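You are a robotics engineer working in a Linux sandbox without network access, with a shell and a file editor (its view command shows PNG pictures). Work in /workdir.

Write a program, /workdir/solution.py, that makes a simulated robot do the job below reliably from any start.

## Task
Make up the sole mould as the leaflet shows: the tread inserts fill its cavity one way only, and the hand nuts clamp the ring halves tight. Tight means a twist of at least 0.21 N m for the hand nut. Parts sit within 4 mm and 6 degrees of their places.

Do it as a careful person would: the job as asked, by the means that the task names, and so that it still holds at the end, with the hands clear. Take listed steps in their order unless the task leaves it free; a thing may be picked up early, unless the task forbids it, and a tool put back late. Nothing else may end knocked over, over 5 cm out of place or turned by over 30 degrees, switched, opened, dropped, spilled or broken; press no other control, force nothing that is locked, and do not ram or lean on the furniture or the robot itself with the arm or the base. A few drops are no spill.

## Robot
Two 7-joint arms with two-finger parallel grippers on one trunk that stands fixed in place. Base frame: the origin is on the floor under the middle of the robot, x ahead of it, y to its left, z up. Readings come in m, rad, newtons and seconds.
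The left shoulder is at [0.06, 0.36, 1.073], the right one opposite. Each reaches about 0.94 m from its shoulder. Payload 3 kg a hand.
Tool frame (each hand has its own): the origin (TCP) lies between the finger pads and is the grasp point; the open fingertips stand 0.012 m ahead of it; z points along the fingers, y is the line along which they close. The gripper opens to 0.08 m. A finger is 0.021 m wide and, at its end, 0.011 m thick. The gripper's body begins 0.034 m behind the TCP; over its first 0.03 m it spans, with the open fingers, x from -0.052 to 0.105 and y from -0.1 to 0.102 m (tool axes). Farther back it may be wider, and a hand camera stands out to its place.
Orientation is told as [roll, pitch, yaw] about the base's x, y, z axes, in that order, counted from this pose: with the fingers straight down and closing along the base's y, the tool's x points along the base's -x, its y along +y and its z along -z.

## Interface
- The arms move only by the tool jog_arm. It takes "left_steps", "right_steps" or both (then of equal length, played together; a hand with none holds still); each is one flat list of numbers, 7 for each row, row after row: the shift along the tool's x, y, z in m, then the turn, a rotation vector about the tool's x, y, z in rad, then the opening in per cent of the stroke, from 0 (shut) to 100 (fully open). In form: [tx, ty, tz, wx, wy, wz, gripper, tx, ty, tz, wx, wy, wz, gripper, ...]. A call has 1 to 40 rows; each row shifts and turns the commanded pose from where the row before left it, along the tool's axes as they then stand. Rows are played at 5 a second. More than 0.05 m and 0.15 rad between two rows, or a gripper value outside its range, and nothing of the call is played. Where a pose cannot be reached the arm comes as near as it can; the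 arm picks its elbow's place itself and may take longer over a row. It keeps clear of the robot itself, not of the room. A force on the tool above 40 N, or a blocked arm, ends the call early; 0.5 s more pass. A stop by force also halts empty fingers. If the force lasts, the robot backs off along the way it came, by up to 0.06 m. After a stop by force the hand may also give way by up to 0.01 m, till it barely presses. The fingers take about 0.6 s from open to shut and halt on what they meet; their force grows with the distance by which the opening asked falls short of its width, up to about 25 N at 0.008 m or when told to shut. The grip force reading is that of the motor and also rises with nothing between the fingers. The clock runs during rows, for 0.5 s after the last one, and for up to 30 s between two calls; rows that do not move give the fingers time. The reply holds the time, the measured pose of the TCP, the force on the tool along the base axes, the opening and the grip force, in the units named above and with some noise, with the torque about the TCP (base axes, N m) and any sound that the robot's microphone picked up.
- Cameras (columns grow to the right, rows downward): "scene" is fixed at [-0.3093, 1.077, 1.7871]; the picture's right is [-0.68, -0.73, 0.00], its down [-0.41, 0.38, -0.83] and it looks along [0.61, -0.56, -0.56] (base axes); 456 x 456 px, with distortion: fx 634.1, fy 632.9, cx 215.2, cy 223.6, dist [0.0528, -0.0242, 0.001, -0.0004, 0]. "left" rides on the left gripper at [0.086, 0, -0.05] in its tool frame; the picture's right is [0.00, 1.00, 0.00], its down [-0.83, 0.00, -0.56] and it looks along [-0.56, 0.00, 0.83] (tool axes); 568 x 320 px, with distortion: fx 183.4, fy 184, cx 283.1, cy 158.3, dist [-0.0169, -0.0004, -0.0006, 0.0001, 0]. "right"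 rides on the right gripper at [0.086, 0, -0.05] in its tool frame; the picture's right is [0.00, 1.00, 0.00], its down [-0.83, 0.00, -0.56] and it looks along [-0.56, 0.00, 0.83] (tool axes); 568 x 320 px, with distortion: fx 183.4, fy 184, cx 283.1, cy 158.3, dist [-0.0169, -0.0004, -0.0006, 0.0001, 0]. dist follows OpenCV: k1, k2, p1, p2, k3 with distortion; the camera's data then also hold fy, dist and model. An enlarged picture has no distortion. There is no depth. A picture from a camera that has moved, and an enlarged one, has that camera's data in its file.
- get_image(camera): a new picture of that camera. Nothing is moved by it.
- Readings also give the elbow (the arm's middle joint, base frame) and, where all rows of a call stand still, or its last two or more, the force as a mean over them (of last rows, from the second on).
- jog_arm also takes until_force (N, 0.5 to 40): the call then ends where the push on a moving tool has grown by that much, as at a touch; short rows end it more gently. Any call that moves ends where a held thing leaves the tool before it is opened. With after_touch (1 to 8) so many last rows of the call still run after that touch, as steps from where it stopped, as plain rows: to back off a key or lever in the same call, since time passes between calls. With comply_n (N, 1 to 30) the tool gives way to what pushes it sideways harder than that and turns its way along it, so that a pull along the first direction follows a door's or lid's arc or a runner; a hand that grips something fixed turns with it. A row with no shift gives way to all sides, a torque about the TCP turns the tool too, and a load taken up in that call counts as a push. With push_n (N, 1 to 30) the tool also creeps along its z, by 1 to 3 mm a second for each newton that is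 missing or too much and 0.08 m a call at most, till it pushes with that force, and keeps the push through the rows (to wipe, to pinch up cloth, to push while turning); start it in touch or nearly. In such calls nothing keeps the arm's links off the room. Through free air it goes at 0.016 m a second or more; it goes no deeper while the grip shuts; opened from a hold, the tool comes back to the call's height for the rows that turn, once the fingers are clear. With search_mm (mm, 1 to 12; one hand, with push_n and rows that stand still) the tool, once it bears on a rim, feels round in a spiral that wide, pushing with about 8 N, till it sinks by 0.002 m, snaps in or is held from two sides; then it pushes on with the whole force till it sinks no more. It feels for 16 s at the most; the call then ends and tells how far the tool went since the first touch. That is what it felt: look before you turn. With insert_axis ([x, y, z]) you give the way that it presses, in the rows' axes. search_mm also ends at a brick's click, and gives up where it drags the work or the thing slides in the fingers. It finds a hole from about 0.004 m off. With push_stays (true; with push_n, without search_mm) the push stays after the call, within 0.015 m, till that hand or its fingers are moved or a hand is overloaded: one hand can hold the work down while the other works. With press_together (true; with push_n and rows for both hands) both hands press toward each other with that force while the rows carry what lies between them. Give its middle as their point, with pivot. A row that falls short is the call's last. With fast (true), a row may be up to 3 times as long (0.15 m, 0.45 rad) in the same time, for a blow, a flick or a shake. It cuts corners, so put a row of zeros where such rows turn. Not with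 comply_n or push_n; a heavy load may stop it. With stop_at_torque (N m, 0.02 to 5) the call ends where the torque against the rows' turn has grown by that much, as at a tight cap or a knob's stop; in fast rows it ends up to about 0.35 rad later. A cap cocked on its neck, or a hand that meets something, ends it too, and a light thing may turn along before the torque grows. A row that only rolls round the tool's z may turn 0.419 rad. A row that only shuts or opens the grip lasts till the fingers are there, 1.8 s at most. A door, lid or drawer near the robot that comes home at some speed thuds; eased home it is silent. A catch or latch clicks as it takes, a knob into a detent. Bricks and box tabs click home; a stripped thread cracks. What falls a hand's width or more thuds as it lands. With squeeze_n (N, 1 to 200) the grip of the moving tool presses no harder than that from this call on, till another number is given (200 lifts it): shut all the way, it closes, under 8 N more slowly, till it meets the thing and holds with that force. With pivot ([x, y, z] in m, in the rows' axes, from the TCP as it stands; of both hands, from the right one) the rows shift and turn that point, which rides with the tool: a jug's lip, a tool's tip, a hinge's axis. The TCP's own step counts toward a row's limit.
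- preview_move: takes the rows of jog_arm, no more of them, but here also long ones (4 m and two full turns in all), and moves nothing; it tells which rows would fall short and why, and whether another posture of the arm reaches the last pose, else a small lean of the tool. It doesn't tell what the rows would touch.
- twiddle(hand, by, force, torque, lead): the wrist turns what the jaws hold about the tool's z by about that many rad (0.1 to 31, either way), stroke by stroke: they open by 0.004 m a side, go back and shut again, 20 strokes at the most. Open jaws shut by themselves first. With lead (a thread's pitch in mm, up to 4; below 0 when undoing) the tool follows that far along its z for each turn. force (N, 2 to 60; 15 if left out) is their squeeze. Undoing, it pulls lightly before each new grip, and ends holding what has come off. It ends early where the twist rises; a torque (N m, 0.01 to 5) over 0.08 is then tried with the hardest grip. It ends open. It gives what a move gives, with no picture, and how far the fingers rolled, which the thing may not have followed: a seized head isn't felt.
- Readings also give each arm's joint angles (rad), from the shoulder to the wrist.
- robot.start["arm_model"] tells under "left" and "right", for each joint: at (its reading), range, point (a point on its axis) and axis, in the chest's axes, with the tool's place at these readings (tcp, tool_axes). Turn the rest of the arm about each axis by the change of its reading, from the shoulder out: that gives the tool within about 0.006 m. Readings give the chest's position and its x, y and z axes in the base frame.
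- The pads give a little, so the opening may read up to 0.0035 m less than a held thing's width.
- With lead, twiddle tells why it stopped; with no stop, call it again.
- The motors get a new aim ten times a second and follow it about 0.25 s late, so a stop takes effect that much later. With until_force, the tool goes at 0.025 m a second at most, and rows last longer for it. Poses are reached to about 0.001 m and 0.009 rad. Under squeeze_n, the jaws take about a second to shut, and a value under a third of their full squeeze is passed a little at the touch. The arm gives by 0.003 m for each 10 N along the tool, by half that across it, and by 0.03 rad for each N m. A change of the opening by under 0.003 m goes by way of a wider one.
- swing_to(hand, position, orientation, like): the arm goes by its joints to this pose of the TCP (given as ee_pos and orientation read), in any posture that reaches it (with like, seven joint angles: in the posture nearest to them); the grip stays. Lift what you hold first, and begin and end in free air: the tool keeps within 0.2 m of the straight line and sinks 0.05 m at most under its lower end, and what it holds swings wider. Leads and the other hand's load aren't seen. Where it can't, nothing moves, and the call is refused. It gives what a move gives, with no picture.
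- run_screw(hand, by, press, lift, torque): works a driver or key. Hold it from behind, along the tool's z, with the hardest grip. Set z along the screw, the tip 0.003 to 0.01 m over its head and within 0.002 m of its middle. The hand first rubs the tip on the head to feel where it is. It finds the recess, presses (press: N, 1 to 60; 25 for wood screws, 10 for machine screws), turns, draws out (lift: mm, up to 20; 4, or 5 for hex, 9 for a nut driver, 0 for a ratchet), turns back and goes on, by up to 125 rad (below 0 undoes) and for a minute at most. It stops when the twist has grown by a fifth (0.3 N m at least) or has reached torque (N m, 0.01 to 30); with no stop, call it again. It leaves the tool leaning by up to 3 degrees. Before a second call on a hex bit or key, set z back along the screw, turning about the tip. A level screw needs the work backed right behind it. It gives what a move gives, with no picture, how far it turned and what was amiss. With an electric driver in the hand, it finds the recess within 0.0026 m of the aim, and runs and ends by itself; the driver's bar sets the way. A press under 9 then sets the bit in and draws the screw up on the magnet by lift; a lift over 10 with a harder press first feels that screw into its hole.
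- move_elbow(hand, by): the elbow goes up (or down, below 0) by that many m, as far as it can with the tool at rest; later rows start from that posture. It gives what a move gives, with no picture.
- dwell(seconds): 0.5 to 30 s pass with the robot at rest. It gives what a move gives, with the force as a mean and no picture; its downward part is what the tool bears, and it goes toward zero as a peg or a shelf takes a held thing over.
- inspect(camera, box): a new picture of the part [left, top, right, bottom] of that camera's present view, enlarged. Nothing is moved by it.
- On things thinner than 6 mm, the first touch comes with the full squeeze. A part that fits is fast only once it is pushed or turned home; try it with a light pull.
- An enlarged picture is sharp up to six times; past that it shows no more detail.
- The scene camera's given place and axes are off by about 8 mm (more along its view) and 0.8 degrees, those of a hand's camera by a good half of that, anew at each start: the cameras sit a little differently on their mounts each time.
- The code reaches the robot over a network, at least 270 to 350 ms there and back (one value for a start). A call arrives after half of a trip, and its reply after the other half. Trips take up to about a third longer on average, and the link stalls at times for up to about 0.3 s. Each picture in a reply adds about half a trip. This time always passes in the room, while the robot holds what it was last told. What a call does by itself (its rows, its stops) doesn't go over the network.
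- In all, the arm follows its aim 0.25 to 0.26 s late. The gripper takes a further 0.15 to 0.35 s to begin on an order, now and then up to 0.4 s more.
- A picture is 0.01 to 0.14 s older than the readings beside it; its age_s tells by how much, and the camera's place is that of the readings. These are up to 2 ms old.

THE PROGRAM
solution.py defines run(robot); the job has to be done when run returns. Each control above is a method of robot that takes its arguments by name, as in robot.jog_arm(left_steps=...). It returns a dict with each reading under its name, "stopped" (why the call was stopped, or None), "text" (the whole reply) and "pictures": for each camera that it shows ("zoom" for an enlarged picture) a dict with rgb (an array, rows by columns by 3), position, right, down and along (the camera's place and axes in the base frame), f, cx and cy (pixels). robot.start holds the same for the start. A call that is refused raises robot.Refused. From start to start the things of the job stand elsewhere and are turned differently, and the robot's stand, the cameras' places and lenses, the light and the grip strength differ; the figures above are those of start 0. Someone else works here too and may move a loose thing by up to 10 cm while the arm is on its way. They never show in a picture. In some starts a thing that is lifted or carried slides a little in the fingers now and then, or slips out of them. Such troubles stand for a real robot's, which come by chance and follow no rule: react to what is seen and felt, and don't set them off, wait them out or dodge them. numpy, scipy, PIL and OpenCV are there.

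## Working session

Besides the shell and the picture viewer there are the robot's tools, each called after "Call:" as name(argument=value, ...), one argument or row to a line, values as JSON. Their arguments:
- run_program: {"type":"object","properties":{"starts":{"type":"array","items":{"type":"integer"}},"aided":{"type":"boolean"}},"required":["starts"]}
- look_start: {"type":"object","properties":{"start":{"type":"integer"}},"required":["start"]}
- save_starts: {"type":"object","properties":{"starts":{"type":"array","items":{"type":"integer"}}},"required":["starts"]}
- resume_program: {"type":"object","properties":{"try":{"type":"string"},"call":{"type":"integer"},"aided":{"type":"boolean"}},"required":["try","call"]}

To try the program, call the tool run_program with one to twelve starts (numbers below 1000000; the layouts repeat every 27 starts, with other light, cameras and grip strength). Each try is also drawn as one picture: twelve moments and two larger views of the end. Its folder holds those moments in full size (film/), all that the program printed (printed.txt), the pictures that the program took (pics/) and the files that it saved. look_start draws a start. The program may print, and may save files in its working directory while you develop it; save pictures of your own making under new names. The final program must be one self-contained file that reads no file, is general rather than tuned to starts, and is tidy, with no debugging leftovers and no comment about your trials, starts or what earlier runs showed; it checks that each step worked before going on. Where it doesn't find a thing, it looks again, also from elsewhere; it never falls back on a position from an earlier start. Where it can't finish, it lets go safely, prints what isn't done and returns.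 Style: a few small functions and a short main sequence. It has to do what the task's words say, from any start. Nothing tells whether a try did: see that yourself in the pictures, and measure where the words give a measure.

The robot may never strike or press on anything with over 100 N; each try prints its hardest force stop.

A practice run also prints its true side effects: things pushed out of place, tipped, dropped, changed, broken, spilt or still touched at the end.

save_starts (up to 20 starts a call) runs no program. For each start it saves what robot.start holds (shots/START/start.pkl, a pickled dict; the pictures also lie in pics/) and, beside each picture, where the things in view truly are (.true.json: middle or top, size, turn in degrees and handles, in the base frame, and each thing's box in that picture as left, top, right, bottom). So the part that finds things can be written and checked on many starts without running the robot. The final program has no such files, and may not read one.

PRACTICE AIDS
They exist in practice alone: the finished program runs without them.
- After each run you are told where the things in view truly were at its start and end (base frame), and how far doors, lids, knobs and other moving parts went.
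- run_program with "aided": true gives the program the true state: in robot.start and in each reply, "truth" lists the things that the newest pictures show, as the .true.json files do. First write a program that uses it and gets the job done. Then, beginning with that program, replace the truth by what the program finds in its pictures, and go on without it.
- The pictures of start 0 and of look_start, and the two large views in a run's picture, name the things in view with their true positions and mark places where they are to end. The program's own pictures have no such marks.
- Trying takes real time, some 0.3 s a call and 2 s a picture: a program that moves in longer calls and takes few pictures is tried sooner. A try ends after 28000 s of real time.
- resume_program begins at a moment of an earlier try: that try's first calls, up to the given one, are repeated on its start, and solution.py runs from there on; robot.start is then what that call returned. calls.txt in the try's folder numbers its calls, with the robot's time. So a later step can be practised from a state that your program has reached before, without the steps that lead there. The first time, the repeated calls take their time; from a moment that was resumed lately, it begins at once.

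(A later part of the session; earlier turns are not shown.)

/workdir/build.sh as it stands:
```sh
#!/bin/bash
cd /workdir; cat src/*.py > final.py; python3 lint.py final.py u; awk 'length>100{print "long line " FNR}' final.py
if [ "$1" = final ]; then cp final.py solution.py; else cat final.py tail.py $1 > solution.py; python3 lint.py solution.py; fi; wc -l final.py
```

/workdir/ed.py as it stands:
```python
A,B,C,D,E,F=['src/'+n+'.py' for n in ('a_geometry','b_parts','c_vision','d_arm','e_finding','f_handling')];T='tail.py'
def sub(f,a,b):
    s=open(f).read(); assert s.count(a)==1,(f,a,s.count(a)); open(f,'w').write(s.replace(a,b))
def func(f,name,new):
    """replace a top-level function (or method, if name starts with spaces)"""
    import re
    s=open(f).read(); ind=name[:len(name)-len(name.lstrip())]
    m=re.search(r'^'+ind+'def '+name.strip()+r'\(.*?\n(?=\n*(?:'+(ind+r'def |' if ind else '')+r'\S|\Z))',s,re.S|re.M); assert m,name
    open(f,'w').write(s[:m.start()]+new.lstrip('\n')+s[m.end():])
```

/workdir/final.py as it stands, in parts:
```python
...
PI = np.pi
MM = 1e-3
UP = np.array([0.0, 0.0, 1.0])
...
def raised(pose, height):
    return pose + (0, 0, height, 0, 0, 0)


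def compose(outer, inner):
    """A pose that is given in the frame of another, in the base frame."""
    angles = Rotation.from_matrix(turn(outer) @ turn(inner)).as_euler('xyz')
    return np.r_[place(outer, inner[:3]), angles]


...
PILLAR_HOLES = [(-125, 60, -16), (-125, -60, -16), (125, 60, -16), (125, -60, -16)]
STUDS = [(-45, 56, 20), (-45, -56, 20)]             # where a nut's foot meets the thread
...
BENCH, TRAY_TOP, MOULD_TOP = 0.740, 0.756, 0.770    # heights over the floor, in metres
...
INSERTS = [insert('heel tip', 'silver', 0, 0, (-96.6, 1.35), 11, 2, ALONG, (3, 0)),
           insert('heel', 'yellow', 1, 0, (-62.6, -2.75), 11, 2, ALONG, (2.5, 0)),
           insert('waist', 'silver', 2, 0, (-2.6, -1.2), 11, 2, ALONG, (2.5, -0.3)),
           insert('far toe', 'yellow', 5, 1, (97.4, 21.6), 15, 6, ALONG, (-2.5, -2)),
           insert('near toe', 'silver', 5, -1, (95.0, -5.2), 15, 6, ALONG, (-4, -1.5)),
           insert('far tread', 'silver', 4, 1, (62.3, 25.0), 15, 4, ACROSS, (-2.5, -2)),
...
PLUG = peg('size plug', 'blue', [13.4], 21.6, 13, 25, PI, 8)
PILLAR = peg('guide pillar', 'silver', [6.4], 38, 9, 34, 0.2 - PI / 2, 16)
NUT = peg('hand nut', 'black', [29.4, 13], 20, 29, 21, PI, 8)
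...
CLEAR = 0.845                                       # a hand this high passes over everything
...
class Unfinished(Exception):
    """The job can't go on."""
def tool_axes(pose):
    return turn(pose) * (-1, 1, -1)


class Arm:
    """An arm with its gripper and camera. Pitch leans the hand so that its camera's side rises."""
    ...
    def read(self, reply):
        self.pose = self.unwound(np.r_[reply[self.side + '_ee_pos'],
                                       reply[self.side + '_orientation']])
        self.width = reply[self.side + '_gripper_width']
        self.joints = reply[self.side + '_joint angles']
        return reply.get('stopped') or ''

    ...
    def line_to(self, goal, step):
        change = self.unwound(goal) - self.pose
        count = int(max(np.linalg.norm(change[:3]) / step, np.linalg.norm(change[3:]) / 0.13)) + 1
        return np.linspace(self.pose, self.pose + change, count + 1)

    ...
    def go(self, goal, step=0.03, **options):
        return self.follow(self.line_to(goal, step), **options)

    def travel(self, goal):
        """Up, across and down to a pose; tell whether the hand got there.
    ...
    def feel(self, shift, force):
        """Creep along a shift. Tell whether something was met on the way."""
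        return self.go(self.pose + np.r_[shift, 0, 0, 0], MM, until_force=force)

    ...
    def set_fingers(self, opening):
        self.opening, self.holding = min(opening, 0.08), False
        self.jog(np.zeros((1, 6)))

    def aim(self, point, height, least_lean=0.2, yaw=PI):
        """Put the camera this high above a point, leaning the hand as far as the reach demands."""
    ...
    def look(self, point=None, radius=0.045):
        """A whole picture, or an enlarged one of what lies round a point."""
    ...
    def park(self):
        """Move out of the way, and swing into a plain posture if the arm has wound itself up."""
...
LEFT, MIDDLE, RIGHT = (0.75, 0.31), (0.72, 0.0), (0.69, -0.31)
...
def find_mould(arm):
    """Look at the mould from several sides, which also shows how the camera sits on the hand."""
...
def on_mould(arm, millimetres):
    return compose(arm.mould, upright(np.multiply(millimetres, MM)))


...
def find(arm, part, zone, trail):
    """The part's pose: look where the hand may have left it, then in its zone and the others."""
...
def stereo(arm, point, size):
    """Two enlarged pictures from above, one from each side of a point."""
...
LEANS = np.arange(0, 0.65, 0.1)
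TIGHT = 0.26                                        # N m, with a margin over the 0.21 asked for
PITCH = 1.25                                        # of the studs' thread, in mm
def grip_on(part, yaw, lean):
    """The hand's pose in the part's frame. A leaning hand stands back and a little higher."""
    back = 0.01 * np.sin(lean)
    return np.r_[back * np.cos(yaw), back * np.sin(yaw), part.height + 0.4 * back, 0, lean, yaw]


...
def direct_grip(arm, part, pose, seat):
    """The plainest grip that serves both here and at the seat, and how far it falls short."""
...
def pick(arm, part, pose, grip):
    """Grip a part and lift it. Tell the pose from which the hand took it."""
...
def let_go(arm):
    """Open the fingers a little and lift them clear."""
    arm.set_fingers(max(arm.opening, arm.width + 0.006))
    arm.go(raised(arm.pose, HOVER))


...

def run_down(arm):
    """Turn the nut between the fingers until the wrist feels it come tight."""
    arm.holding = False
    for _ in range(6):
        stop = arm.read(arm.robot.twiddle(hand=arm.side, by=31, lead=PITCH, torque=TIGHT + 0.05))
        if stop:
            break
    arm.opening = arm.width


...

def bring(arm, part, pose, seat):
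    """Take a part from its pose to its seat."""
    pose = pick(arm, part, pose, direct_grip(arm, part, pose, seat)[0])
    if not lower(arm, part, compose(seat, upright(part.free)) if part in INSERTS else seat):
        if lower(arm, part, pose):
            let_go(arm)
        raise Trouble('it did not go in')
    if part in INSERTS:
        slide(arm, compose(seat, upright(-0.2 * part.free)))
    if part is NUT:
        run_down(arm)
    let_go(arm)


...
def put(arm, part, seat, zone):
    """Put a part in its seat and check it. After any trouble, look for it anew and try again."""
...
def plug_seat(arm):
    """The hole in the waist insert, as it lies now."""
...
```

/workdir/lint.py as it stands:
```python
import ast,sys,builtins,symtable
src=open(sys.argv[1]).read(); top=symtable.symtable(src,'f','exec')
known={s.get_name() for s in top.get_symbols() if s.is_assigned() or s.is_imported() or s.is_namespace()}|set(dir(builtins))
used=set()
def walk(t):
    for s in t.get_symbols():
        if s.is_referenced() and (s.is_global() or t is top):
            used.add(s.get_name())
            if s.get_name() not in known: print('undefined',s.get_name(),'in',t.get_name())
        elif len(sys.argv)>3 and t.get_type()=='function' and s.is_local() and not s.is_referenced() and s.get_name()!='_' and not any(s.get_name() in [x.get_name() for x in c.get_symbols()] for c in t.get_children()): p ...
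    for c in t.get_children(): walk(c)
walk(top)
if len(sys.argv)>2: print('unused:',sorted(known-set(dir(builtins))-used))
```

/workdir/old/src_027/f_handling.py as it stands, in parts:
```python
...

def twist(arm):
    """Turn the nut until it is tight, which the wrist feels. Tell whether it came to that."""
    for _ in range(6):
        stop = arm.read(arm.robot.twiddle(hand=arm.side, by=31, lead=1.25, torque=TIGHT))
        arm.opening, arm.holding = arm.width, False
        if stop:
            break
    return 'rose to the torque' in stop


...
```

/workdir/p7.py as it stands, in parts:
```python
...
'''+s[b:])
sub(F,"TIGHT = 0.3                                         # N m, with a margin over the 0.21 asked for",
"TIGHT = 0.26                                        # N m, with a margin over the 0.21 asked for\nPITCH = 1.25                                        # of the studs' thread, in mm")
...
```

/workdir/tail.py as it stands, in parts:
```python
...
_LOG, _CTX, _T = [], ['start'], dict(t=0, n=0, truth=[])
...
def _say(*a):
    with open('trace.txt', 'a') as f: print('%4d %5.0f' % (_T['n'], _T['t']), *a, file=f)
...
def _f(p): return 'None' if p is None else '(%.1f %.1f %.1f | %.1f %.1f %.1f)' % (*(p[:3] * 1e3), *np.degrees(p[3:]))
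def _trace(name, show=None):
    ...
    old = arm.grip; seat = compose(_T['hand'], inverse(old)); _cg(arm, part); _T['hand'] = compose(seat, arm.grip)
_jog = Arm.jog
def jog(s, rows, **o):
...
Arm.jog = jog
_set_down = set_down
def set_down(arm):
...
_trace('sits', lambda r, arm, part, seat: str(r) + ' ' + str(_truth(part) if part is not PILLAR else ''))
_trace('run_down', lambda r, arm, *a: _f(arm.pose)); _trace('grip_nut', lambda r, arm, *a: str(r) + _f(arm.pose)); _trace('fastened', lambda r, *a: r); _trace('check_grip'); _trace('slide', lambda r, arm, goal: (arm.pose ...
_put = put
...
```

```bash
cd /workdir && grep -v -E "^(left_|chest)" runs/029_start2/trace.txt | cut -c1-200 | grep -v -E "elbow|joint|finger_force|contact"
```

```text
   2   492 0 yaw 2.069 [0.03, -0.17, -0.04] [8.3, 6.0, 0.6] 0.029 26.9 []
   3   494 0.005 yaw 2.069 [-0.17, 0.21, -0.06] [10.3, 6.5, 0.5] 0.029 26.4 []
   4   497 0.005 yaw 2.062 [-0.12, 0.16, -0.04] [11.0, 6.4, 0.3] 0.029 25.9 []
   5   499 0.005 yaw 2.053 [0.0, -0.17, 0.06] [9.6, 7.3, 0.5] 0.029 26.6 []
   6   501 0.005 yaw 2.052 [-0.15, 0.23, -0.07] [9.4, 6.6, 0.4] 0.029 26.0 []
   7   503 0.005 yaw 2.043 [0.12, -0.14, 0.04] [5.0, 3.5, 0.6] 0.0289 26.0 []
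   8   505 0.005 yaw 2.041 [0.14, -0.04, -0.08] [6.0, 4.0, -0.4] 0.0289 26.1 []
   9   507 0.005 yaw 2.033 [0.04, -0.1, -0.02] [7.3, 4.9, 0.3] 0.0289 26.3 []
  10   509 0.005 yaw 2.031 [0.03, 0.14, -0.06] [5.0, 1.7, 1.3] 0.0289 26.0 []
  11   511 0.025 yaw 2.007 [0.04, -0.2, 0.0] [7.9, 5.6, -0.6] 0.0288 25.7 []
  12   513 0.025 yaw 1.977 [-0.15, 0.2, -0.08] [6.6, 5.8, -0.5] 0.0286 26.0 []
  13   515 0.025 yaw 1.957 [-0.24, 0.36, -0.09] [7.1, 5.6, 0.8] 0.0286 25.7 []
  14   517 0.025 yaw 1.934 [-0.21, 0.1, 0.14] [14.2, 11.0, -0.2] 0.0284 26.3 []
  15   519 0.025 yaw 1.913 [-0.1, 0.34, 0.05] [8.2, 5.7, 0.3] 0.0284 26.2 []
  16   521 0.025 yaw 1.891 [0.19, -0.19, 0.25] [6.3, 8.5, 0.7] 0.0284 25.4 []
  17   523 0.025 yaw 1.862 [-0.07, -0.19, 0.28] [14.8, 14.2, -0.3] 0.0284 26.1 []
  18   525 0.025 yaw 1.836 [-0.1, -0.19, 0.3] [14.6, 13.7, -0.6] 0.0284 26.1 []
  19   527 0.025 yaw 1.818 [0.04, 0.42, 0.16] [8.8, 6.8, -1.0] 0.0284 26.3 []
  20   529 0.025 yaw 1.791 [0.04, 0.42, 0.19] [11.6, 8.5, 0.1] 0.0284 26.4 []
  21   531 0.025 yaw 1.764 [0.02, -0.15, 0.42] [8.6, 9.9, -0.5] 0.0287 25.8 []
  22   533 0.025 yaw 1.740 [-0.08, -0.15, 0.24] [7.3, 9.2, -0.1] 0.0288 25.9 []
  23   535 0.025 yaw 1.718 [0.07, -0.03, 0.36] [3.3, 6.2, 0.7] 0.0288 26.5 []
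  24   537 0.025 yaw 1.689 [-0.01, 0.22, 0.14] [11.3, 8.9, -0.6] 0.0288 26.0 []
  25   539 0.025 yaw 1.667 [0.05, 0.25, 0.16] [12.1, 7.2, -0.5] 0.0288 25.8 []
  26   541 0.025 yaw 1.636 [-0.01, 0.3, 0.15] [7.7, 5.9, 0.6] 0.0292 26.3 []
  27   543 0.025 yaw 1.613 [-0.02, 0.24, 0.09] [8.2, 4.9, 0.2] 0.0289 25.7 []
  28   545 0.025 yaw 1.591 [0.0, -0.19, 0.13] [9.8, 8.4, 1.0] 0.0289 25.9 []
  29   547 0.025 yaw 1.562 [0.0, -0.15, 0.18] [8.0, 5.3, 0.3] 0.029 25.5 []
  30   549 0.025 yaw 1.538 [0.05, -0.15, 0.21] [5.8, 3.8, -0.7] 0.029 26.1 []
  31   551 0.025 yaw 1.511 [-0.01, -0.18, 0.11] [5.2, 3.4, -0.6] 0.029 26.1 []
  32   553 0.025 yaw 1.485 [-0.01, 0.32, -0.02] [5.6, 1.0, -0.1] 0.029 25.9 []
  33   555 0.025 yaw 1.457 [0.02, -0.08, 0.14] [1.8, 0.9, 2.4] 0.0289 26.1 []
  34   557 0.025 yaw 1.432 [-0.01, 0.33, -0.04] [6.0, 1.0, 0.7] 0.0289 26.0 []
  35   559 0.025 yaw 1.409 [0.01, 0.09, 0.15] [2.9, -1.1, 1.9] 0.0289 25.8 []
  36   561 0.025 yaw 1.386 [-0.03, 0.16, 0.01] [8.2, 2.8, -0.3] 0.0287 26.1 []
  37   563 0.025 yaw 1.357 [-0.04, -0.11, -0.01] [11.4, 4.1, -0.5] 0.0286 26.4 []
  38   565 0.025 yaw 1.328 [-0.02, 0.25, -0.16] [6.9, 0.6, -0.2] 0.0286 25.9 []
  39   567 0.025 yaw 1.305 [-0.08, -0.07, 0.01] [12.7, 6.0, 0.5] 0.0285 26.5 []
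  40   569 0.025 yaw 1.284 [0.05, 0.3, 0.08] [2.4, -1.4, 4.3] 0.0285 26.5 []
  41   571 -0.01 yaw 1.288 [0.04, 0.42, -0.17] [1.8, -3.2, 0.9] 0.0285 26.0 []
  42   621    !! fingers rolled: 6.039
  42   621    !! stopped: the twist at the wrist rose to the torque asked for
  42   621 time_s: 620.9
right_ee_pos: [0.7455, 0.0447, 0.8037]
right_orientation: [0.003, 0.008, 1.281]
right_mean force: [-0.14, -0.13, -0.25]
right_ft_torque: [-0.01, -0.01, -0.01]
right_gripper_width: 0.0444
fingers rolled: 6.039
strokes: 7
stopped: the twist at the wrist rose to the torque asked for
  43   634    !! fingers rolled: 0.035
  43   634    !! stopped: the twist at the wrist rose to the torque asked for
  43   634 time_s: 633.9
right_ee_pos: [0.7453, 0.0461, 0.8041]
right_orientation: [0.003, 0.005, 1.228]
right_mean force: [0.06, 0.06, 0.08]
right_ft_torque: [0.01, 0.0, 0.0]
right_gripper_width: 0.0445
fingers rolled: 0.035
strokes: 2
stopped: the twist at the wrist rose to the torque asked for
  44   690    !! fingers rolled: -12.008
  44   690 time_s: 689.5
right_ee_pos: [0.7465, 0.0452, 0.8067]
right_orientation: [0.006, -0.004, -2.462]
right_mean force: [-0.22, 0.02, -0.08]
right_ft_torque: [-0.01, -0.02, -0.01]
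right_gripper_width: 0.0444
fingers rolled: -12.008
strokes: 5
  45   763    !! fingers rolled: -15.882
  45   763 time_s: 763.2
right_ee_pos: [0.7452, 0.0445, 0.8082]
right_orientation: [0.006, 0.01, -2.258]
right_mean force: [-0.17, 0.22, 0.05]
right_ft_torque: [0.01, 0.04, 0.02]
right_gripper_width: 0.0444
fingers rolled: -15.882
strokes: 6
  46   821    !! fingers rolled: -12.566
  46   821    !! stopped: it has come off its thread and is still held
  46   821 time_s: 821.2
right_ee_pos: [0.7459, 0.0436, 0.8166]
right_orientation: [-0.004, 0.019, -2.237]
right_ft_torque: [-0.01, 0.0, 0.0]
right_gripper_width: 0.0281
fingers rolled: -12.566
strokes: 5
stopped: it has come off its thread and is still held
```

```bash
cd /workdir && cat > p8.py <<'EOF'
from ed import *
s=open(F).read(); a=s.index("def run_down("); b=s.index("def bring(")
open(F,'w').write(s[:a]+'''def twist(arm, way=1, squeeze=15):
    """Run the nut between the fingers down, or off. Tell whether it came tight."""
    for _ in range(6):
        stop = arm.read(arm.robot.twiddle(hand=arm.side, by=31 * way, lead=PITCH * way,
                                          force=squeeze, torque=TIGHT if way > 0 else 3 * TIGHT))
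        if stop:
            break
    arm.opening, arm.holding = arm.width, False
    return 'rose to the torque' in stop


def reach_nut(arm, stud):
    """Feel for a nut on the stud and put the fingers round it. Tell how high its top is, if any."""
    arm.opening = 0.014
    arm.travel(raised(compose(stud, grip_on(NUT, PI, 0)), 0.025))
    arm.feel(-UP * 0.035, 3)
    top = arm.pose[2] - 0.012
    if top > stud[2] + 0.004:
        arm.go(raised(arm.pose, 0.005))
        arm.set_fingers(NUT.width + 0.014)
        arm.feel(UP * (top + MM - arm.pose[2]), 3)
        return top


def fastened(arm, stud):
    """Whether a nut is down on the stud and tight. One that stays high is run off and on again."""
    for attempt in range(4):
        top = reach_nut(arm, stud)
        if top is None:
            return False
        down = top < stud[2] + 0.016
        if attempt and not down:
            twist(arm, -1, 60)
        tight = twist(arm, 1, 60 if down else 15)
        let_go(arm)
        if down and tight:
            return True
    raise Unfinished('a hand nut would not go down and come tight')


'''+s[b:])
sub(F,"        run_down(arm)\n","        twist(arm)\n")
sub(F,"TIGHT = 0.26 ","TIGHT = 0.3  ")
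sub(T,"_trace('run_down', lambda r, arm, *a: _f(arm.pose)); _trace('grip_nut',","_trace('twist', lambda r, arm, *a: str(r) + _f(arm.pose)); _trace('reach_nut',")
s=open(T).read(); a=s.index("_jog = Arm.jog"); b=s.index("_set_down = set_down"); open(T,'w').write(s[:a]+s[b:])
EOF
python3 p8.py; cat > x4.py <<'EOF'

def overview(arm, tag):
    _CTX.append(tag); arm.opening = 0.08
    for y in (-0.25, 0.0):
        p = np.array([0.72, y, BENCH]); arm.aim(p, 0.28, 0.35); arm.look(); arm.look(np.array([0.70, y, 0.76]), 0.12)
    _CTX.pop()
def _run(robot):
    left, right = Arm(robot, 'left'), Arm(robot, 'right')
    rng = np.random.default_rng(int(abs(robot.start['right_ee_pos'][0] * 1e4 + robot.start['pictures']['right']['f'] * 1e3)))
    left.park(); find_mould(right); right.park(); find_mould(left)
    for part in INSERTS: put(left, part, on_mould(left, part.seat), LEFT)
    left.park(); _say('INSERTS DONE')
    arm = right
    jobs = [(PLUG, plug_seat(right))] + [(PILLAR, on_mould(arm, f)) for f in PILLAR_HOLES] + [(NUT, on_mould(arm, s)) for s in STUDS[:1]]
    for k, (part, seat) in enumerate(jobs):
      try:
        overview(arm, 'before%d' % k)
        old = {tuple(t['centre']) for t in _T['truth']}
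        pose = find(arm, part, RIGHT, [])
        pick(arm, part, pose, direct_grip(arm, part, pose, seat)[0])
        arm.go(raised(arm.pose, CLEAR - arm.pose[2]))
        goal = compose(seat, arm.grip); goal[2] = CLEAR
        step = rng.choice([0.025, 0.01]); f = rng.uniform(0, 1)
        path = arm.line_to(goal, step); n = int(f * len(path)); path = path[max(0, n - 25):n + int(0.08 / step)]
        if n > 25: arm.go(path[0]); n = 25
        axes = tool_axes(path); back = np.swapaxes(axes[:-1], 1, 2)
        rows = np.c_[(back @ np.diff(path[:, :3], axis=0)[..., None])[..., 0], Rotation.from_matrix(back @ axes[1:]).as_rotvec(), np.zeros(len(path) - 1)]
        rows[min(max(n - 2, 0), len(rows) - 1):, 6] = (part.width + 0.004) / 0.0008
        arm.read(robot.jog_arm(right_steps=rows.ravel().tolist())); arm.holding = False
        arm.set_fingers(0.08); robot.dwell(seconds=2)
        overview(arm, 'after%d' % k)
        new = [t for t in _T['truth'] if not any(np.linalg.norm(np.subtract(t['centre'], o)) < 0.003 for o in old) and t['name'] == part.name]
        _say('DROP', k, part.name, 'step', step, 'at', path[min(n, len(path) - 1)][:3] * 1e3, [(t['centre'], t['yaw'], t['tilt']) for t in new])
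        if new and new[0]['centre'][2] > 0.7:
            c = np.array(new[0]['centre']); _CTX.append('close%d' % k); stereo(arm, c, 0.04); arm.aim(c, 0.14); arm.look(c, 0.03); _CTX.pop()
      except Exception: _say(_tb.format_exc())
    right.park()
EOF
./build.sh x4.py
```

```text
unused: ['run']
1009 final.py
```

Call:
run_program(
  starts=[15,16,17,18,19,7],
  aided=true,
)

```text
start 15: the program ran to its end; ended at 1399 s after 741 calls; force stops 0; side effects: none; picture: runs/030_start15/film.png
truly, at the start (base frame, m): heel tip insert middle [0.722, 0.302, 0.75], turned 74.0 degrees; heel insert middle [0.805, 0.253, 0.75], turned -90.0 degrees; waist insert middle [0.633, 0.426, 0.75], turned -54.0 degrees; size plug middle [0.645, -0.315, 0.767], turned -90.0 degrees; ball insert middle [0.847, 0.443, 0.75], turned -18.0 degrees; ball insert middle [0.626, 0.227, 0.75], turned 13.0 degrees; tread insert middle [0.726, 0.429, 0.75], turned -102.0 degrees; tread insert middle [0.813, 0.332, 0.75], turned 175.0 degrees; toe insert middle [0.605, 0.334, 0.75], turned -128.0 degrees; toe insert middle [0.721, 0.227, 0.75], turned -103.0 degrees; guide pillar middle [0.698, -0.249, 0.763], turned -90.0 degrees; guide pillar middle [0.698, -0.293, 0.763], turned -90.0 degrees; guide pillar middle [0.698, -0.337, 0.763], turned -90.0 degrees; guide pillar middle [0.698, -0.381, 0.763], turned -90.0 degrees; ring half middle [0.914, 0.151, 0.755], turned -96.0 degrees; ring half middle [0.902, -0.289, 0.755], turned -93.0 degrees
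truly, at the end (base frame, m): heel tip insert middle [0.69, 0.1, 0.77], turned -90.0 degrees; heel insert middle [0.689, 0.064, 0.77], turned -90.0 degrees; waist insert middle [0.69, 0.019, 0.77], turned -90.0 degrees; size plug middle [0.684, 0.039, 0.777], turned 171.0 degrees; ball insert middle [0.671, -0.027, 0.77], turned -90.0 degrees; ball insert middle [0.711, -0.025, 0.77], turned -90.0 degrees; tread insert middle [0.674, -0.063, 0.77], turned -90.0 degrees; tread insert middle [0.714, -0.063, 0.77], turned -90.0 degrees; toe insert middle [0.68, -0.099, 0.77], turned -90.0 degrees; toe insert middle [0.713, -0.102, 0.77], turned -90.0 degrees; guide pillar middle [0.748, -0.017, 0.775], turned 2.0 degrees; guide pillar middle [0.692, -0.26, 0.775], turned -90.0 degrees; guide pillar middle [0.71, -0.285, 0.775], turned -90.0 degrees; guide pillar middle [0.695, -0.369, 0.775], turned -90.0 degrees; ring half middle [0.914, 0.151, 0.755], turned -96.0 degrees; ring half middle [0.902, -0.289, 0.755], turned -93.0 degrees
heel tip insert: it slipped out of the fingers
far tread insert: it is no longer where it was seen

start 16: the program ran to its end; ended at 1198 s after 672 calls; force stops 0; side effects: none; picture: runs/030_start16/film.png
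truly, at the start (base frame, m): heel tip insert middle [0.717, 0.31, 0.75], turned 76.0 degrees; heel insert middle [0.801, 0.222, 0.75], turned -74.0 degrees; waist insert middle [0.649, 0.413, 0.75], turned -70.0 degrees; size plug middle [0.652, -0.326, 0.767], turned -83.0 degrees; ball insert middle [0.817, 0.411, 0.75], turned -7.0 degrees; ball insert middle [0.63, 0.228, 0.75], turned -49.0 degrees; tread insert middle [0.735, 0.4, 0.75], turned -90.0 degrees; tread insert middle [0.836, 0.337, 0.75], turned 168.0 degrees; toe insert middle [0.637, 0.325, 0.75], turned -123.0 degrees; toe insert middle [0.694, 0.242, 0.75], turned -104.0 degrees; guide pillar middle [0.698, -0.249, 0.763], turned -90.0 degrees; guide pillar middle [0.698, -0.293, 0.763], turned -90.0 degrees; guide pillar middle [0.698, -0.337, 0.763], turned -90.0 degrees; guide pillar middle [0.698, -0.381, 0.763], turned -90.0 degrees; ring half middle [0.913, 0.149, 0.755], turned -85.0 degrees; ring half middle [0.814, -0.21, 0.755], turned -94.0 degrees
truly, at the end (base frame, m): heel tip insert middle [0.69, 0.1, 0.77], turned -91.0 degrees; heel insert middle [0.689, 0.062, 0.77], turned -90.0 degrees; waist insert middle [0.69, 0.019, 0.77], turned -90.0 degrees; size plug middle [0.689, -0.019, 0.776], turned -87.0 degrees; ball insert middle [0.671, -0.028, 0.77], turned -90.0 degrees; ball insert middle [0.711, -0.026, 0.77], turned -90.0 degrees; tread insert middle [0.675, -0.064, 0.77], turned -90.0 degrees; tread insert middle [0.713, -0.062, 0.77], turned -90.0 degrees; toe insert middle [0.681, -0.1, 0.77], turned -90.0 degrees; toe insert middle [0.714, -0.102, 0.77], turned -90.0 degrees; guide pillar middle [0.726, 0.082, 0.775], turned -144.0 degrees; guide pillar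 middle [0.648, -0.122, 0.775], turned 162.0 degrees; guide pillar middle [0.719, -0.263, 0.761], turned -11.0 degrees; guide pillar middle [0.716, -0.381, 0.761], turned -150.0 degrees; ring half middle [0.913, 0.149, 0.755], turned -85.0 degrees; ring half middle [0.814, -0.21, 0.755], turned -94.0 degrees
heel tip insert: it is no longer where it was seen

start 17: the program ran to its end; ended at 1658 s after 812 calls; force stops 0; side effects: none; picture: runs/030_start17/film.png
truly, at the start (base frame, m): heel tip insert middle [0.723, 0.326, 0.75], turned 70.0 degrees; heel insert middle [0.81, 0.258, 0.75], turned -77.0 degrees; waist insert middle [0.648, 0.416, 0.75], turned -34.0 degrees; size plug middle [0.645, -0.315, 0.767], turned -90.0 degrees; ball insert middle [0.85, 0.359, 0.75], turned 10.0 degrees; ball insert middle [0.635, 0.244, 0.75], turned -26.0 degrees; tread insert middle [0.734, 0.453, 0.75], turned -108.0 degrees; tread insert middle [0.938, 0.285, 0.75], turned 134.0 degrees; toe insert middle [0.642, 0.326, 0.75], turned -131.0 degrees; toe insert middle [0.699, 0.256, 0.75], turned -97.0 degrees; guide pillar middle [0.698, -0.249, 0.763], turned -90.0 degrees; guide pillar middle [0.698, -0.293, 0.763], turned -90.0 degrees; guide pillar middle [0.698, -0.337, 0.763], turned -90.0 degrees; guide pillar middle [0.698, -0.381, 0.763], turned -90.0 degrees; ring half middle [0.9, 0.057, 0.755], turned -98.0 degrees; ring half middle [0.869, -0.311, 0.755], turned -118.0 degrees
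truly, at the end (base frame, m): heel tip insert middle [0.69, 0.099, 0.77], turned -90.0 degrees; heel insert middle [0.69, 0.063, 0.77], turned -90.0 degrees; waist insert middle [0.69, 0.019, 0.77], turned -90.0 degrees; size plug middle [0.67, -0.112, 0.781], turned -89.0 degrees; ball insert middle [0.671, -0.027, 0.77], turned -89.0 degrees; ball insert middle [0.712, -0.025, 0.77], turned -90.0 degrees; tread insert middle [0.676, -0.063, 0.77], turned -89.0 degrees; tread insert middle [0.939, 0.285, 0.75], turned 136.0 degrees; toe insert middle [0.681, -0.1, 0.77], turned -90.0 degrees; toe insert middle [0.713, -0.102, 0.77], turned -90.0 degrees; guide pillar middle [0.703, -0.072, 0.772], turned -149.0 degrees; guide pillar middle [0.694, -0.269, 0.775], turned -90.0 degrees; guide pillar middle [0.741, -0.159, 0.789], turned -90.0 degrees; guide pillar middle [0.653, -0.222, 0.759], turned -91.0 degrees; ring half middle [0.9, 0.057, 0.755], turned -98.0 degrees; ring half middle [0.869, -0.311, 0.755], turned -118.0 degrees
far tread insert: the fingers did not close on it
far tread insert: the fingers did not close on it
far tread insert: the fingers did not close on it
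far tread insert: the fingers did not close on it
far tread insert: the fingers did not close on it
far tread insert: the fingers did not close on it
far tread insert: the fingers did not close on it
far tread insert: the fingers did not close on it
SKIPPED the far tread insert did not go in

start 18: the program ran to its end; ended at 1277 s after 735 calls; force stops 0; side effects: none; picture: runs/030_start18/film.png
truly, at the start (base frame, m): heel tip insert middle [0.723, 0.326, 0.75], turned 70.0 degrees; heel insert middle [0.86, 0.246, 0.75], turned -49.0 degrees; waist insert middle [0.651, 0.424, 0.75], turned -47.0 degrees; size plug middle [0.648, -0.314, 0.767], turned -109.0 degrees; ball insert middle [0.915, 0.378, 0.75], turned 5.0 degrees; ball insert middle [0.656, 0.248, 0.75], turned -8.0 degrees; tread insert middle [0.741, 0.444, 0.75], turned -94.0 degrees; tread insert middle [0.82, 0.334, 0.75], turned 154.0 degrees; toe insert middle [0.634, 0.332, 0.75], turned -144.0 degrees; toe insert middle [0.784, 0.239, 0.75], turned -107.0 degrees; guide pillar middle [0.698, -0.249, 0.763], turned -90.0 degrees; guide pillar middle [0.698, -0.293, 0.763], turned -90.0 degrees; guide pillar middle [0.698, -0.337, 0.763], turned -90.0 degrees; guide pillar middle [0.698, -0.381, 0.763], turned -90.0 degrees; ring half middle [0.867, 0.033, 0.755], turned -92.0 degrees; ring half middle [0.801, -0.292, 0.755], turned -97.0 degrees
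truly, at the end (base frame, m): heel tip insert middle [0.691, 0.099, 0.77], turned -90.0 degrees; heel insert middle [0.69, 0.063, 0.77], turned -90.0 degrees; waist insert middle [0.69, 0.018, 0.77], turned -90.0 degrees; size plug middle [0.683, -0.039, 0.776], turned -24.0 degrees; ball insert middle [0.673, -0.025, 0.77], turned -89.0 degrees; ball insert middle [0.712, -0.025, 0.77], turned -90.0 degrees; tread insert middle [0.676, -0.064, 0.77], turned -90.0 degrees; tread insert middle [0.714, -0.064, 0.77], turned -90.0 degrees; toe insert middle [0.682, -0.1, 0.77], turned -90.0 degrees; toe insert middle [0.715, -0.102, 0.77], turned -90.0 degrees; guide pillar middle [0.738, 0.115, 0.775], turned -173.0 degrees; guide pillar middle [0.643, -0.118, 0.775], turned 166.0 degrees; guide pillar middle [0.696, -0.265, 0.775], turned -89.0 degrees; guide pillar middle [0.698, -0.381, 0.763], turned -90.0 degrees; ring half middle [0.867, 0.033, 0.755], turned -92.0 degrees; ring half middle [0.801, -0.292, 0.755], turned -97.0 degrees

start 19: the program ran to its end; ended at 1307 s after 716 calls; force stops 0; side effects: none; picture: runs/030_start19/film.png
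truly, at the start (base frame, m): heel tip insert middle [0.719, 0.332, 0.75], turned 101.0 degrees; heel insert middle [0.797, 0.249, 0.75], turned -76.0 degrees; waist insert middle [0.638, 0.451, 0.75], turned -92.0 degrees; size plug middle [0.655, -0.317, 0.767], turned -86.0 degrees; ball insert middle [0.821, 0.405, 0.75], turned 18.0 degrees; ball insert middle [0.615, 0.194, 0.75], turned -13.0 degrees; tread insert middle [0.726, 0.443, 0.75], turned -86.0 degrees; tread insert middle [0.858, 0.325, 0.75], turned 148.0 degrees; toe insert middle [0.632, 0.349, 0.75], turned -137.0 degrees; toe insert middle [0.685, 0.248, 0.75], turned -127.0 degrees; guide pillar middle [0.698, -0.249, 0.763], turned -90.0 degrees; guide pillar middle [0.698, -0.293, 0.763], turned -90.0 degrees; guide pillar middle [0.698, -0.337, 0.763], turned -90.0 degrees; guide pillar middle [0.698, -0.381, 0.763], turned -90.0 degrees; ring half middle [0.847, 0.049, 0.755], turned -103.0 degrees; ring half middle [0.848, -0.303, 0.755], turned -106.0 degrees
truly, at the end (base frame, m): heel tip insert middle [0.691, 0.1, 0.77], turned -90.0 degrees; heel insert middle [0.69, 0.063, 0.77], turned -90.0 degrees; waist insert middle [0.69, 0.02, 0.77], turned -90.0 degrees; size plug middle [0.665, -0.185, 0.747], turned -4.0 degrees; ball insert middle [0.673, -0.024, 0.77], turned -89.0 degrees; ball insert middle [0.711, -0.024, 0.77], turned -89.0 degrees; tread insert middle [0.675, -0.062, 0.77], turned -90.0 degrees; tread insert middle [0.714, -0.063, 0.77], turned -90.0 degrees; toe insert middle [0.681, -0.099, 0.77], turned -91.0 degrees; toe insert middle [0.715, -0.102, 0.77], turned -90.0 degrees; guide pillar middle [0.733, -0.173, 0.745], turned -89.0 degrees; guide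 pillar middle [0.642, 0.061, 0.789], turned -91.0 degrees; guide pillar middle [0.701, -0.327, 0.775], turned -90.0 degrees; guide pillar middle [0.655, -0.139, 0.775], turned -32.0 degrees; ring half middle [0.847, 0.049, 0.755], turned -103.0 degrees; ring half middle [0.848, -0.303, 0.755], turned -106.0 degrees
heel insert: it is no longer where it was seen

start 7: the program ran to its end; ended at 1078 s after 642 calls; force stops 0; side effects: none; picture: runs/030_start7/film.png
truly, at the start (base frame, m): heel tip insert middle [0.725, 0.32, 0.75], turned 68.0 degrees; heel insert middle [0.89, 0.232, 0.75], turned -95.0 degrees; waist insert middle [0.634, 0.408, 0.75], turned -66.0 degrees; size plug middle [0.638, -0.314, 0.767], turned -88.0 degrees; ball insert middle [0.829, 0.427, 0.75], turned 10.0 degrees; ball insert middle [0.601, 0.187, 0.75], turned -14.0 degrees; tread insert middle [0.737, 0.446, 0.75], turned -71.0 degrees; tread insert middle [0.808, 0.274, 0.75], turned 158.0 degrees; toe insert middle [0.616, 0.313, 0.75], turned -107.0 degrees; toe insert middle [0.72, 0.234, 0.75], turned -95.0 degrees; guide pillar middle [0.698, -0.249, 0.763], turned -90.0 degrees; guide pillar middle [0.698, -0.293, 0.763], turned -90.0 degrees; guide pillar middle [0.698, -0.337, 0.763], turned -90.0 degrees; guide pillar middle [0.698, -0.381, 0.763], turned -90.0 degrees; ring half middle [0.838, 0.039, 0.755], turned -89.0 degrees; ring half middle [0.839, -0.314, 0.755], turned -91.0 degrees
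truly, at the end (base frame, m): heel tip insert middle [0.69, 0.099, 0.77], turned -91.0 degrees; heel insert middle [0.689, 0.062, 0.77], turned -91.0 degrees; waist insert middle [0.69, 0.019, 0.77], turned -91.0 degrees; size plug middle [0.682, -0.348, 0.767], turned -86.0 degrees; ball insert middle [0.672, -0.025, 0.77], turned -89.0 degrees; ball insert middle [0.712, -0.028, 0.77], turned -90.0 degrees; tread insert middle [0.675, -0.063, 0.77], turned -90.0 degrees; tread insert middle [0.714, -0.064, 0.77], turned -90.0 degrees; toe insert middle [0.682, -0.1, 0.77], turned -90.0 degrees; toe insert middle [0.715, -0.102, 0.77], turned -90.0 degrees; guide pillar middle [0.677, -0.215, 0.745], turned 63.0 degrees; guide pillar middle [0.684, -0.081, 0.775], turned -102.0 degrees; guide pillar middle [0.728, -0.199, 0.745], turned -179.0 degrees; guide pillar middle [0.799, -0.236, 0.745], turned -44.0 degrees; ring half middle [0.838, 0.039, 0.755], turned -89.0 degrees; ring half middle [0.839, -0.314, 0.755], turned -91.0 degrees
```

```bash
cd /workdir; grep -H -E "DROP|Traceback|Error" runs/030*/trace.txt | sed 's/runs\/030_start//; s/\/trace.txt//' | cut -c1-170; python3 st.py 030 2>&1 | tail -30
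```

```text
15: 528  1073 DROP 0 size plug step 0.025 at [685.2   3.8 844.8] [([0.737, 0.008, 0.777], -83.0, 90)]
15: 569  1140 DROP 1 guide pillar step 0.025 at [733.4  29.9 845.2] [([0.748, -0.017, 0.775], 2.0, 90)]
15: 613  1207 DROP 2 guide pillar step 0.01 at [ 690.8 -252.8  844.6] [([0.692, -0.26, 0.775], -90.0, 0)]
15: 660  1276 DROP 3 guide pillar step 0.025 at [ 715.2 -267.3  844.9] [([0.71, -0.285, 0.775], -90.0, 0)]
15: 710  1348 DROP 4 guide pillar step 0.01 at [ 695.2 -380.6  846.7] [([0.695, -0.369, 0.775], -90.0, 0)]
15: 738  1394 Traceback (most recent call last):
16: 444   843 DROP 0 size plug step 0.01 at [681.5 -50.7 844.8] [([0.689, -0.019, 0.776], -87.0, 90)]
16: 485   910 DROP 1 guide pillar step 0.025 at [743.   99.  845.1] [([0.726, 0.082, 0.775], -144.0, 90)]
16: 529   980 DROP 2 guide pillar step 0.01 at [ 674.7 -147.9  844. ] [([0.681, -0.132, 0.775], -17.0, 90)]
16: 576  1048 DROP 3 guide pillar step 0.025 at [ 717.  -267.5  845.7] [([0.719, -0.263, 0.761], -11.0, 90)]
16: 627  1121 DROP 4 guide pillar step 0.025 at [ 687.2 -336.5  845.1] [([0.716, -0.381, 0.761], -150.0, 90)]
16: 669  1189 DROP 5 hand nut step 0.025 at [ 704.4 -125.7  844.3] []
17: 585  1304 DROP 0 size plug step 0.01 at [ 671.1 -108.8  844.7] [([0.67, -0.112, 0.781], -89.0, 0)]
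17: 626  1368 DROP 1 guide pillar step 0.025 at [718.1 -86.6 844.9] [([0.703, -0.072, 0.772], -149.0, 116)]
17: 670  1434 DROP 2 guide pillar step 0.01 at [ 693.2 -263.   845.6] [([0.694, -0.269, 0.775], -90.0, 0)]
17: 717  1507 DROP 3 guide pillar step 0.01 at [ 747.3 -144.4  845. ] [([0.741, -0.159, 0.789], -90.0, 0)]
17: 767  1584 DROP 4 guide pillar step 0.01 at [ 651.3 -210.3  844.5] [([0.653, -0.222, 0.759], -91.0, 0)]
17: 809  1650 DROP 5 hand nut step 0.01 at [ 648.1 -238.6  845.1] []
18: 515   943 DROP 0 size plug step 0.01 at [679.2 -48.  845.2] [([0.683, -0.039, 0.776], -24.0, 90)]
18: 556  1009 DROP 1 guide pillar step 0.025 at [742.9 101.3 845. ] [([0.738, 0.115, 0.775], -173.0, 90)]
18: 600  1077 DROP 2 guide pillar step 0.01 at [ 672.9 -147.   845.7] [([0.681, -0.128, 0.775], -14.0, 90)]
18: 647  1142 DROP 3 guide pillar step 0.025 at [ 714.4 -267.8  844.5] [([0.707, -0.296, 0.775], -90.0, 0)]
18: 691  1204 DROP 4 guide pillar step 0.025 at [ 686.4 -253.2  845.5] [([0.696, -0.265, 0.775], -89.0, 0)]
18: 732  1268 DROP 5 hand nut step 0.025 at [696.8 -87.6 844.5] []
19: 488   947 DROP 0 size plug step 0.01 at [ 661.  -270.5  845.5] [([0.665, -0.185, 0.747], -4.0, 90)]
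19: 530  1012 DROP 1 guide pillar step 0.025 at [ 702.3 -154.8  846.1] [([0.733, -0.177, 0.745], -88.0, 90)]
19: 575  1084 DROP 2 guide pillar step 0.025 at [638.9  77.2 844.7] [([0.642, 0.061, 0.789], -91.0, 0)]
19: 622  1154 DROP 3 guide pillar step 0.01 at [ 700.3 -327.6  845.4] [([0.701, -0.327, 0.775], -90.0, 0)]
19: 672  1231 DROP 4 guide pillar step 0.01 at [ 633.2 -143.3  845. ] [([0.655, -0.139, 0.775], -32.0, 90)]
19: 713  1298 DROP 5 hand nut step 0.025 at [707.6 -98.4 844.8] []
7: 433   780 Traceback (most recent call last):
7: 466   831 DROP 1 guide pillar step 0.01 at [ 704.1 -186.9  846.2] [([0.677, -0.215, 0.745], 63.0, 90)]
7: 511   899 DROP 2 guide pillar step 0.01 at [667.7 -86.1 844.8] [([0.684, -0.081, 0.775], -102.0, 90)]
7: 558   964 DROP 3 guide pillar step 0.025 at [ 735.8 -194.7  845.4] [([0.728, -0.199, 0.745], -179.0, 90)]
7: 610  1032 DROP 4 guide pillar step 0.025 at [ 694.3 -356.9  846.6] [([0.799, -0.236, 0.745], -44.0, 90)]
7: 639  1073 Traceback (most recent call last):
15 heel tip  s3.6 => -2.0 -4.7 1.1 | -1.8 -0.2 -1.8 0.88 FALSE
15 heel inse s2.5 f(0.9 0.5 5.8) c(2.8 -0.4 4.1) s(1.8 2.6 3.5) => -1.3 1.5 -0.7 | -0.0 0.4 -0.1 0.88 T
15 waist ins s3.2 f(-1. -0.2 5.4) c(-0.5 -0.5 5.3) s(-0.5 -2.4 5.) => 0.1 -0.0 0.2 | 0.5 0.7 0.2 0.79 T
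15 far tread s3.6 f(1.6 0. 0.1) => 0.9 1.5 2.0 | 10.5 -2.0 1.0 0.57 FALSE
15 near trea s3.4 f(-0.5 0.5 7.9) c(0.9 -1. -1.) => -0.7 2.0 -0.4 | -0.4 -0.8 0.1 0.94 T
16 heel inse s3.6 f(0.5 -0.5 7.6) c(0.7 -0. -1.) => -0.1 -1.6 -2.0 | 0.2 0.3 -0.5 0.85 T
17 heel tip  s2.4 f(-1.3 0.7 10.9) c(2.9 1. 2.1) => -0.9 -1.5 -1.6 | -0.0 1.1 -0.1 0.78 T
17 near ball s3.6 f(1.6 -0.9 10.4) c(3.1 0.2 7.4) s(1.1 2.2 -0.7) => -0.9 -1.6 -2.0 | -0.5 -0.5 0.4 0.98 T
18 heel tip  s2.7 f(0.5 0.3 7.5) c(-0.5 1.1 -0.9) => 1.3 -2.0 -1.5 | 0.5 1.6 -0.8 0.78 T
18 far toe i s4.3 f(0.5 -1.8 -1.4) => -1.0 -1.0 1.5 | -5.3 -4.4 1.0 0.67 FALSE
19 heel tip  s2.0 f(2.2 0.6 11.1) c(-1.8 1. 1.4) => -0.3 -1.4 -0.6 | -0.1 0.0 -0.6 0.79 T
19 near ball s3.3 f(1.1 -0.5 8.3) c(0.7 -0.5 -0.8) => -0.4 1.6 -2.5 | 0.2 -1.2 0.8 0.61 T
7 heel tip  s2.5 f(-2. -0.9 9.) c(-2.5 -0.3 -0.8) => -0.9 -1.2 -1.3 | 2.4 0.1 -0.3 0.82 T
7 heel inse s1.7 f(0.3 0.1 7.3) c(-1.8 1.7 0.2) => -1.8 -0.6 -1.8 | 0.2 0.3 -0.8 0.86 T
7 waist ins s3.1 f(-1.9 -0.3 5.9) c(-0.9 -0.2 4.6) s(-1. -3.6 3.8) => -0.5 0.3 0.2 | 0.1 1.0 -0.5 0.75 T
heel|waist|far|near 52 
 mean [-0.2 -0.  -1.  -0.2  0.  -0.1 82.1  0.2 -0.2  1.9] 
 std [ 0.9  1.1  1.4  1.2  0.8  0.4 10.6  0.9  0.9  3.6] 
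 min [-2.5 -2.  -6.3 -3.6 -2.7 -0.9 52.  -2.  -2.3 -1.7] 
 max [ 1.4  3.   1.8  3.9  1.8  0.8 98.   2.4  1.4 11.1]
```

```bash
cd /workdir && grep -n -E "far tread|!!" runs/030_start17/trace.txt | cut -c1-220 | head -30; grep -c "press" runs/030*/trace.txt; grep -h -E "feel|slide" runs/030_start1[56]/trace.txt | cut -c1-120 | head -50
```

```text
50: 249   470         examine_plate:far tread insert 0.53 0.21 0.20 0.16 0.96
51: 250   470         examine_plate:far tread insert 0.67 0.24 0.26 0.00 0.44
52: 250   470       find:far tread insert (934.5 284.2 740.0 | 0.0 0.0 134.4) [([0.938, 0.285, 0.75], 134.0, 0)]
54: 256   484           locate far tread insert (2.3 -2.0 0.0 | 0.0 0.0 0.1) q 0.95
55: 260   494         pick:far tread insert TROUBLE the fingers did not close on it (932.4 284.9 765.9 | -0.2 34.2 -196.0) w 19.0
56: 269   508         locate far tread insert (-1.5 7.5 13.7 | 6.0 25.5 3.5) q 0.19
57: 269   508       sits:far tread insert False [([0.938, 0.284, 0.75], 134.0, 0)]
58: 275   518         look_near:far tread insert (936.1 282.4 740.0 | 0.0 0.0 134.1) [([0.938, 0.284, 0.75], 134.0, 0)]
59: 275   518       find:far tread insert (936.1 282.4 740.0 | 0.0 0.0 134.1) [([0.938, 0.284, 0.75], 134.0, 0)]
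61: 281   558           locate far tread insert (0.6 -0.5 0.0 | 0.0 0.0 0.1) q 0.94
62: 285   568         pick:far tread insert TROUBLE the fingers did not close on it (932.9 284.0 767.2 | 0.3 34.7 -195.7) w 19.3
63: 294   582         locate far tread insert (1.5 1.8 -2.1 | 7.2 25.6 2.9) q 0.26
64: 294   582       sits:far tread insert False [([0.938, 0.285, 0.75], 134.0, 0)]
65: 300   592         look_near:far tread insert (936.5 284.2 740.0 | 0.0 0.0 134.3) [([0.938, 0.285, 0.75], 134.0, 0)]
66: 300   592       find:far tread insert (936.5 284.2 740.0 | 0.0 0.0 134.3) [([0.938, 0.285, 0.75], 134.0, 0)]
68: 306   632           locate far tread insert (-0.2 -0.3 0.0 | 0.0 0.0 0.1) q 0.94
69: 310   643         pick:far tread insert TROUBLE the fingers did not close on it (932.6 285.7 765.8 | 0.2 34.1 -195.5) w 19.6
70: 319   656         locate far tread insert (0.9 -0.9 -7.0 | 4.5 24.8 2.4) q 0.25
71: 319   656       sits:far tread insert False [([0.938, 0.286, 0.75], 134.0, 0)]
72: 325   668         look_near:far tread insert (936.0 284.4 740.0 | 0.0 0.0 134.3) [([0.938, 0.286, 0.75], 134.0, 0)]
73: 325   668       find:far tread insert (936.0 284.4 740.0 | 0.0 0.0 134.3) [([0.938, 0.286, 0.75], 134.0, 0)]
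75: 331   710           locate far tread insert (0.8 0.2 0.0 | 0.0 0.0 0.4) q 0.94
76: 335   720         pick:far tread insert TROUBLE the fingers did not close on it (933.0 284.9 767.2 | -0.5 34.6 -195.1) w 19.0
77: 344   733         locate far tread insert (0.3 1.0 -9.3 | -0.8 -4.7 0.1) q 0.24
78: 344   733       sits:far tread insert False [([0.938, 0.285, 0.75], 134.0, 0)]
79: 350   744         look_near:far tread insert (937.2 283.0 740.0 | 0.0 0.0 134.4) [([0.938, 0.285, 0.75], 134.0, 0)]
80: 350   744       find:far tread insert (937.2 283.0 740.0 | 0.0 0.0 134.4) [([0.938, 0.285, 0.75], 134.0, 0)]
82: 356   784           locate far tread insert (-0.7 0.7 0.0 | 0.0 0.0 0.4) q 0.95
83: 360   794         pick:far tread insert TROUBLE the fingers did not close on it (933.9 286.4 766.9 | 0.1 34.3 -195.2) w 19.5
84: 369   808         locate far tread insert (0.7 2.8 0.3 | 9.0 25.2 4.1) q 0.27
runs/030_start15/trace.txt:5
runs/030_start16/trace.txt:1
runs/030_start17/trace.txt:3
runs/030_start18/trace.txt:1
runs/030_start19/trace.txt:2
runs/030_start7/trace.txt:4
 175   357           feel {} [0.9 0.5 5.8] F [ 0.1 -0.8 -2.4]
 179   378         slide [1.2 0.1 4.7]
 215   447           feel {} [-1.  -0.2  5.4] F [-0.6  0.   0.3]
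 219   461         slide [1.7 0.1 6.8]
 247   518           feel {} [ 0.7 -0.7  0.1] F [ 0.7  0.5 -0.4]
 249   520         slide [-1.5  0.5 -1. ]
 278   580           feel {} [ 0.3  0.7 -0.4] F [-0.7 -0.2 -0.2]
 280   584         slide [-1.1  0.   2.1]
 335   698           feel {} [1.6 0.  0.1] F [ 0.6  0.5 -0.4]
 337   700         slide [-2.3 -0.4 -0.4]
 376   791           feel {} [ 1.3 -0.2  0.4] F [0.2 0.5 1.1]
 378   794         slide [-0.5 -1.6 -0.2]
 406   847           feel {} [-0.5  0.5  7.9] F [1.3 0.8 0.1]
 409   853         slide [-1.1  2.1 -1.1]
 438   911           feel {} [-0.7  0.4 -0.3] F [0.  0.5 0.6]
 440   914         slide [ 0.7 -0.2  0.7]
 476   980           feel {} [0.2 1.3 0.3] F [-1.3 -0.9  0.5]
 478   982         slide [-0.5  1.   0.7]
 121   237           feel {} [ 1.3 -2.   0.6] F [-0.3  0.2  0.1]
 123   240         slide [ 1.2 -2.2  1.5]
 160   305           feel {} [ 0.5 -0.5  7.6] F [-0.7 -0.4 -1.1]
 163   311         slide [ 0.2 -2.4 -1.1]
 192   372           feel {} [-0.4 -0.3 -1.7] F [0.4 0.4 0.4]
 194   374         slide [ 0.2 -0.8  0.2]
 223   433           feel {} [ 0.6 -1.   0.3] F [-0.2  0.  -0.8]
 225   435         slide [-0.2  0.2  1. ]
 262   504           feel {} [ 0.5  0.3 -0.4] F [ 1.1  1.  -1. ]
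 264   507         slide [0.8 1.3 1.6]
 293   565           feel {} [ 0.5 -0.2 -1.1] F [ 0.  -0.2 -0.1]
 295   568         slide [-1.  -0.7  1.4]
 329   629           feel {} [0.  1.4 0.4] F [ 1.3  0.6 -0.3]
 331   632         slide [ 0.  -0.   1.5]
 360   687           feel {} [ 0.2  1.1 -0.4] F [ 0.5 -0.3  0.2]
 362   690         slide [-0.2 -1.1  1.9]
 391   747           feel {} [ 0.9 -0.4  0. ] F [0.9 0.9 0.7]
 393   749         slide [-0.5  0.3  0.3]
```

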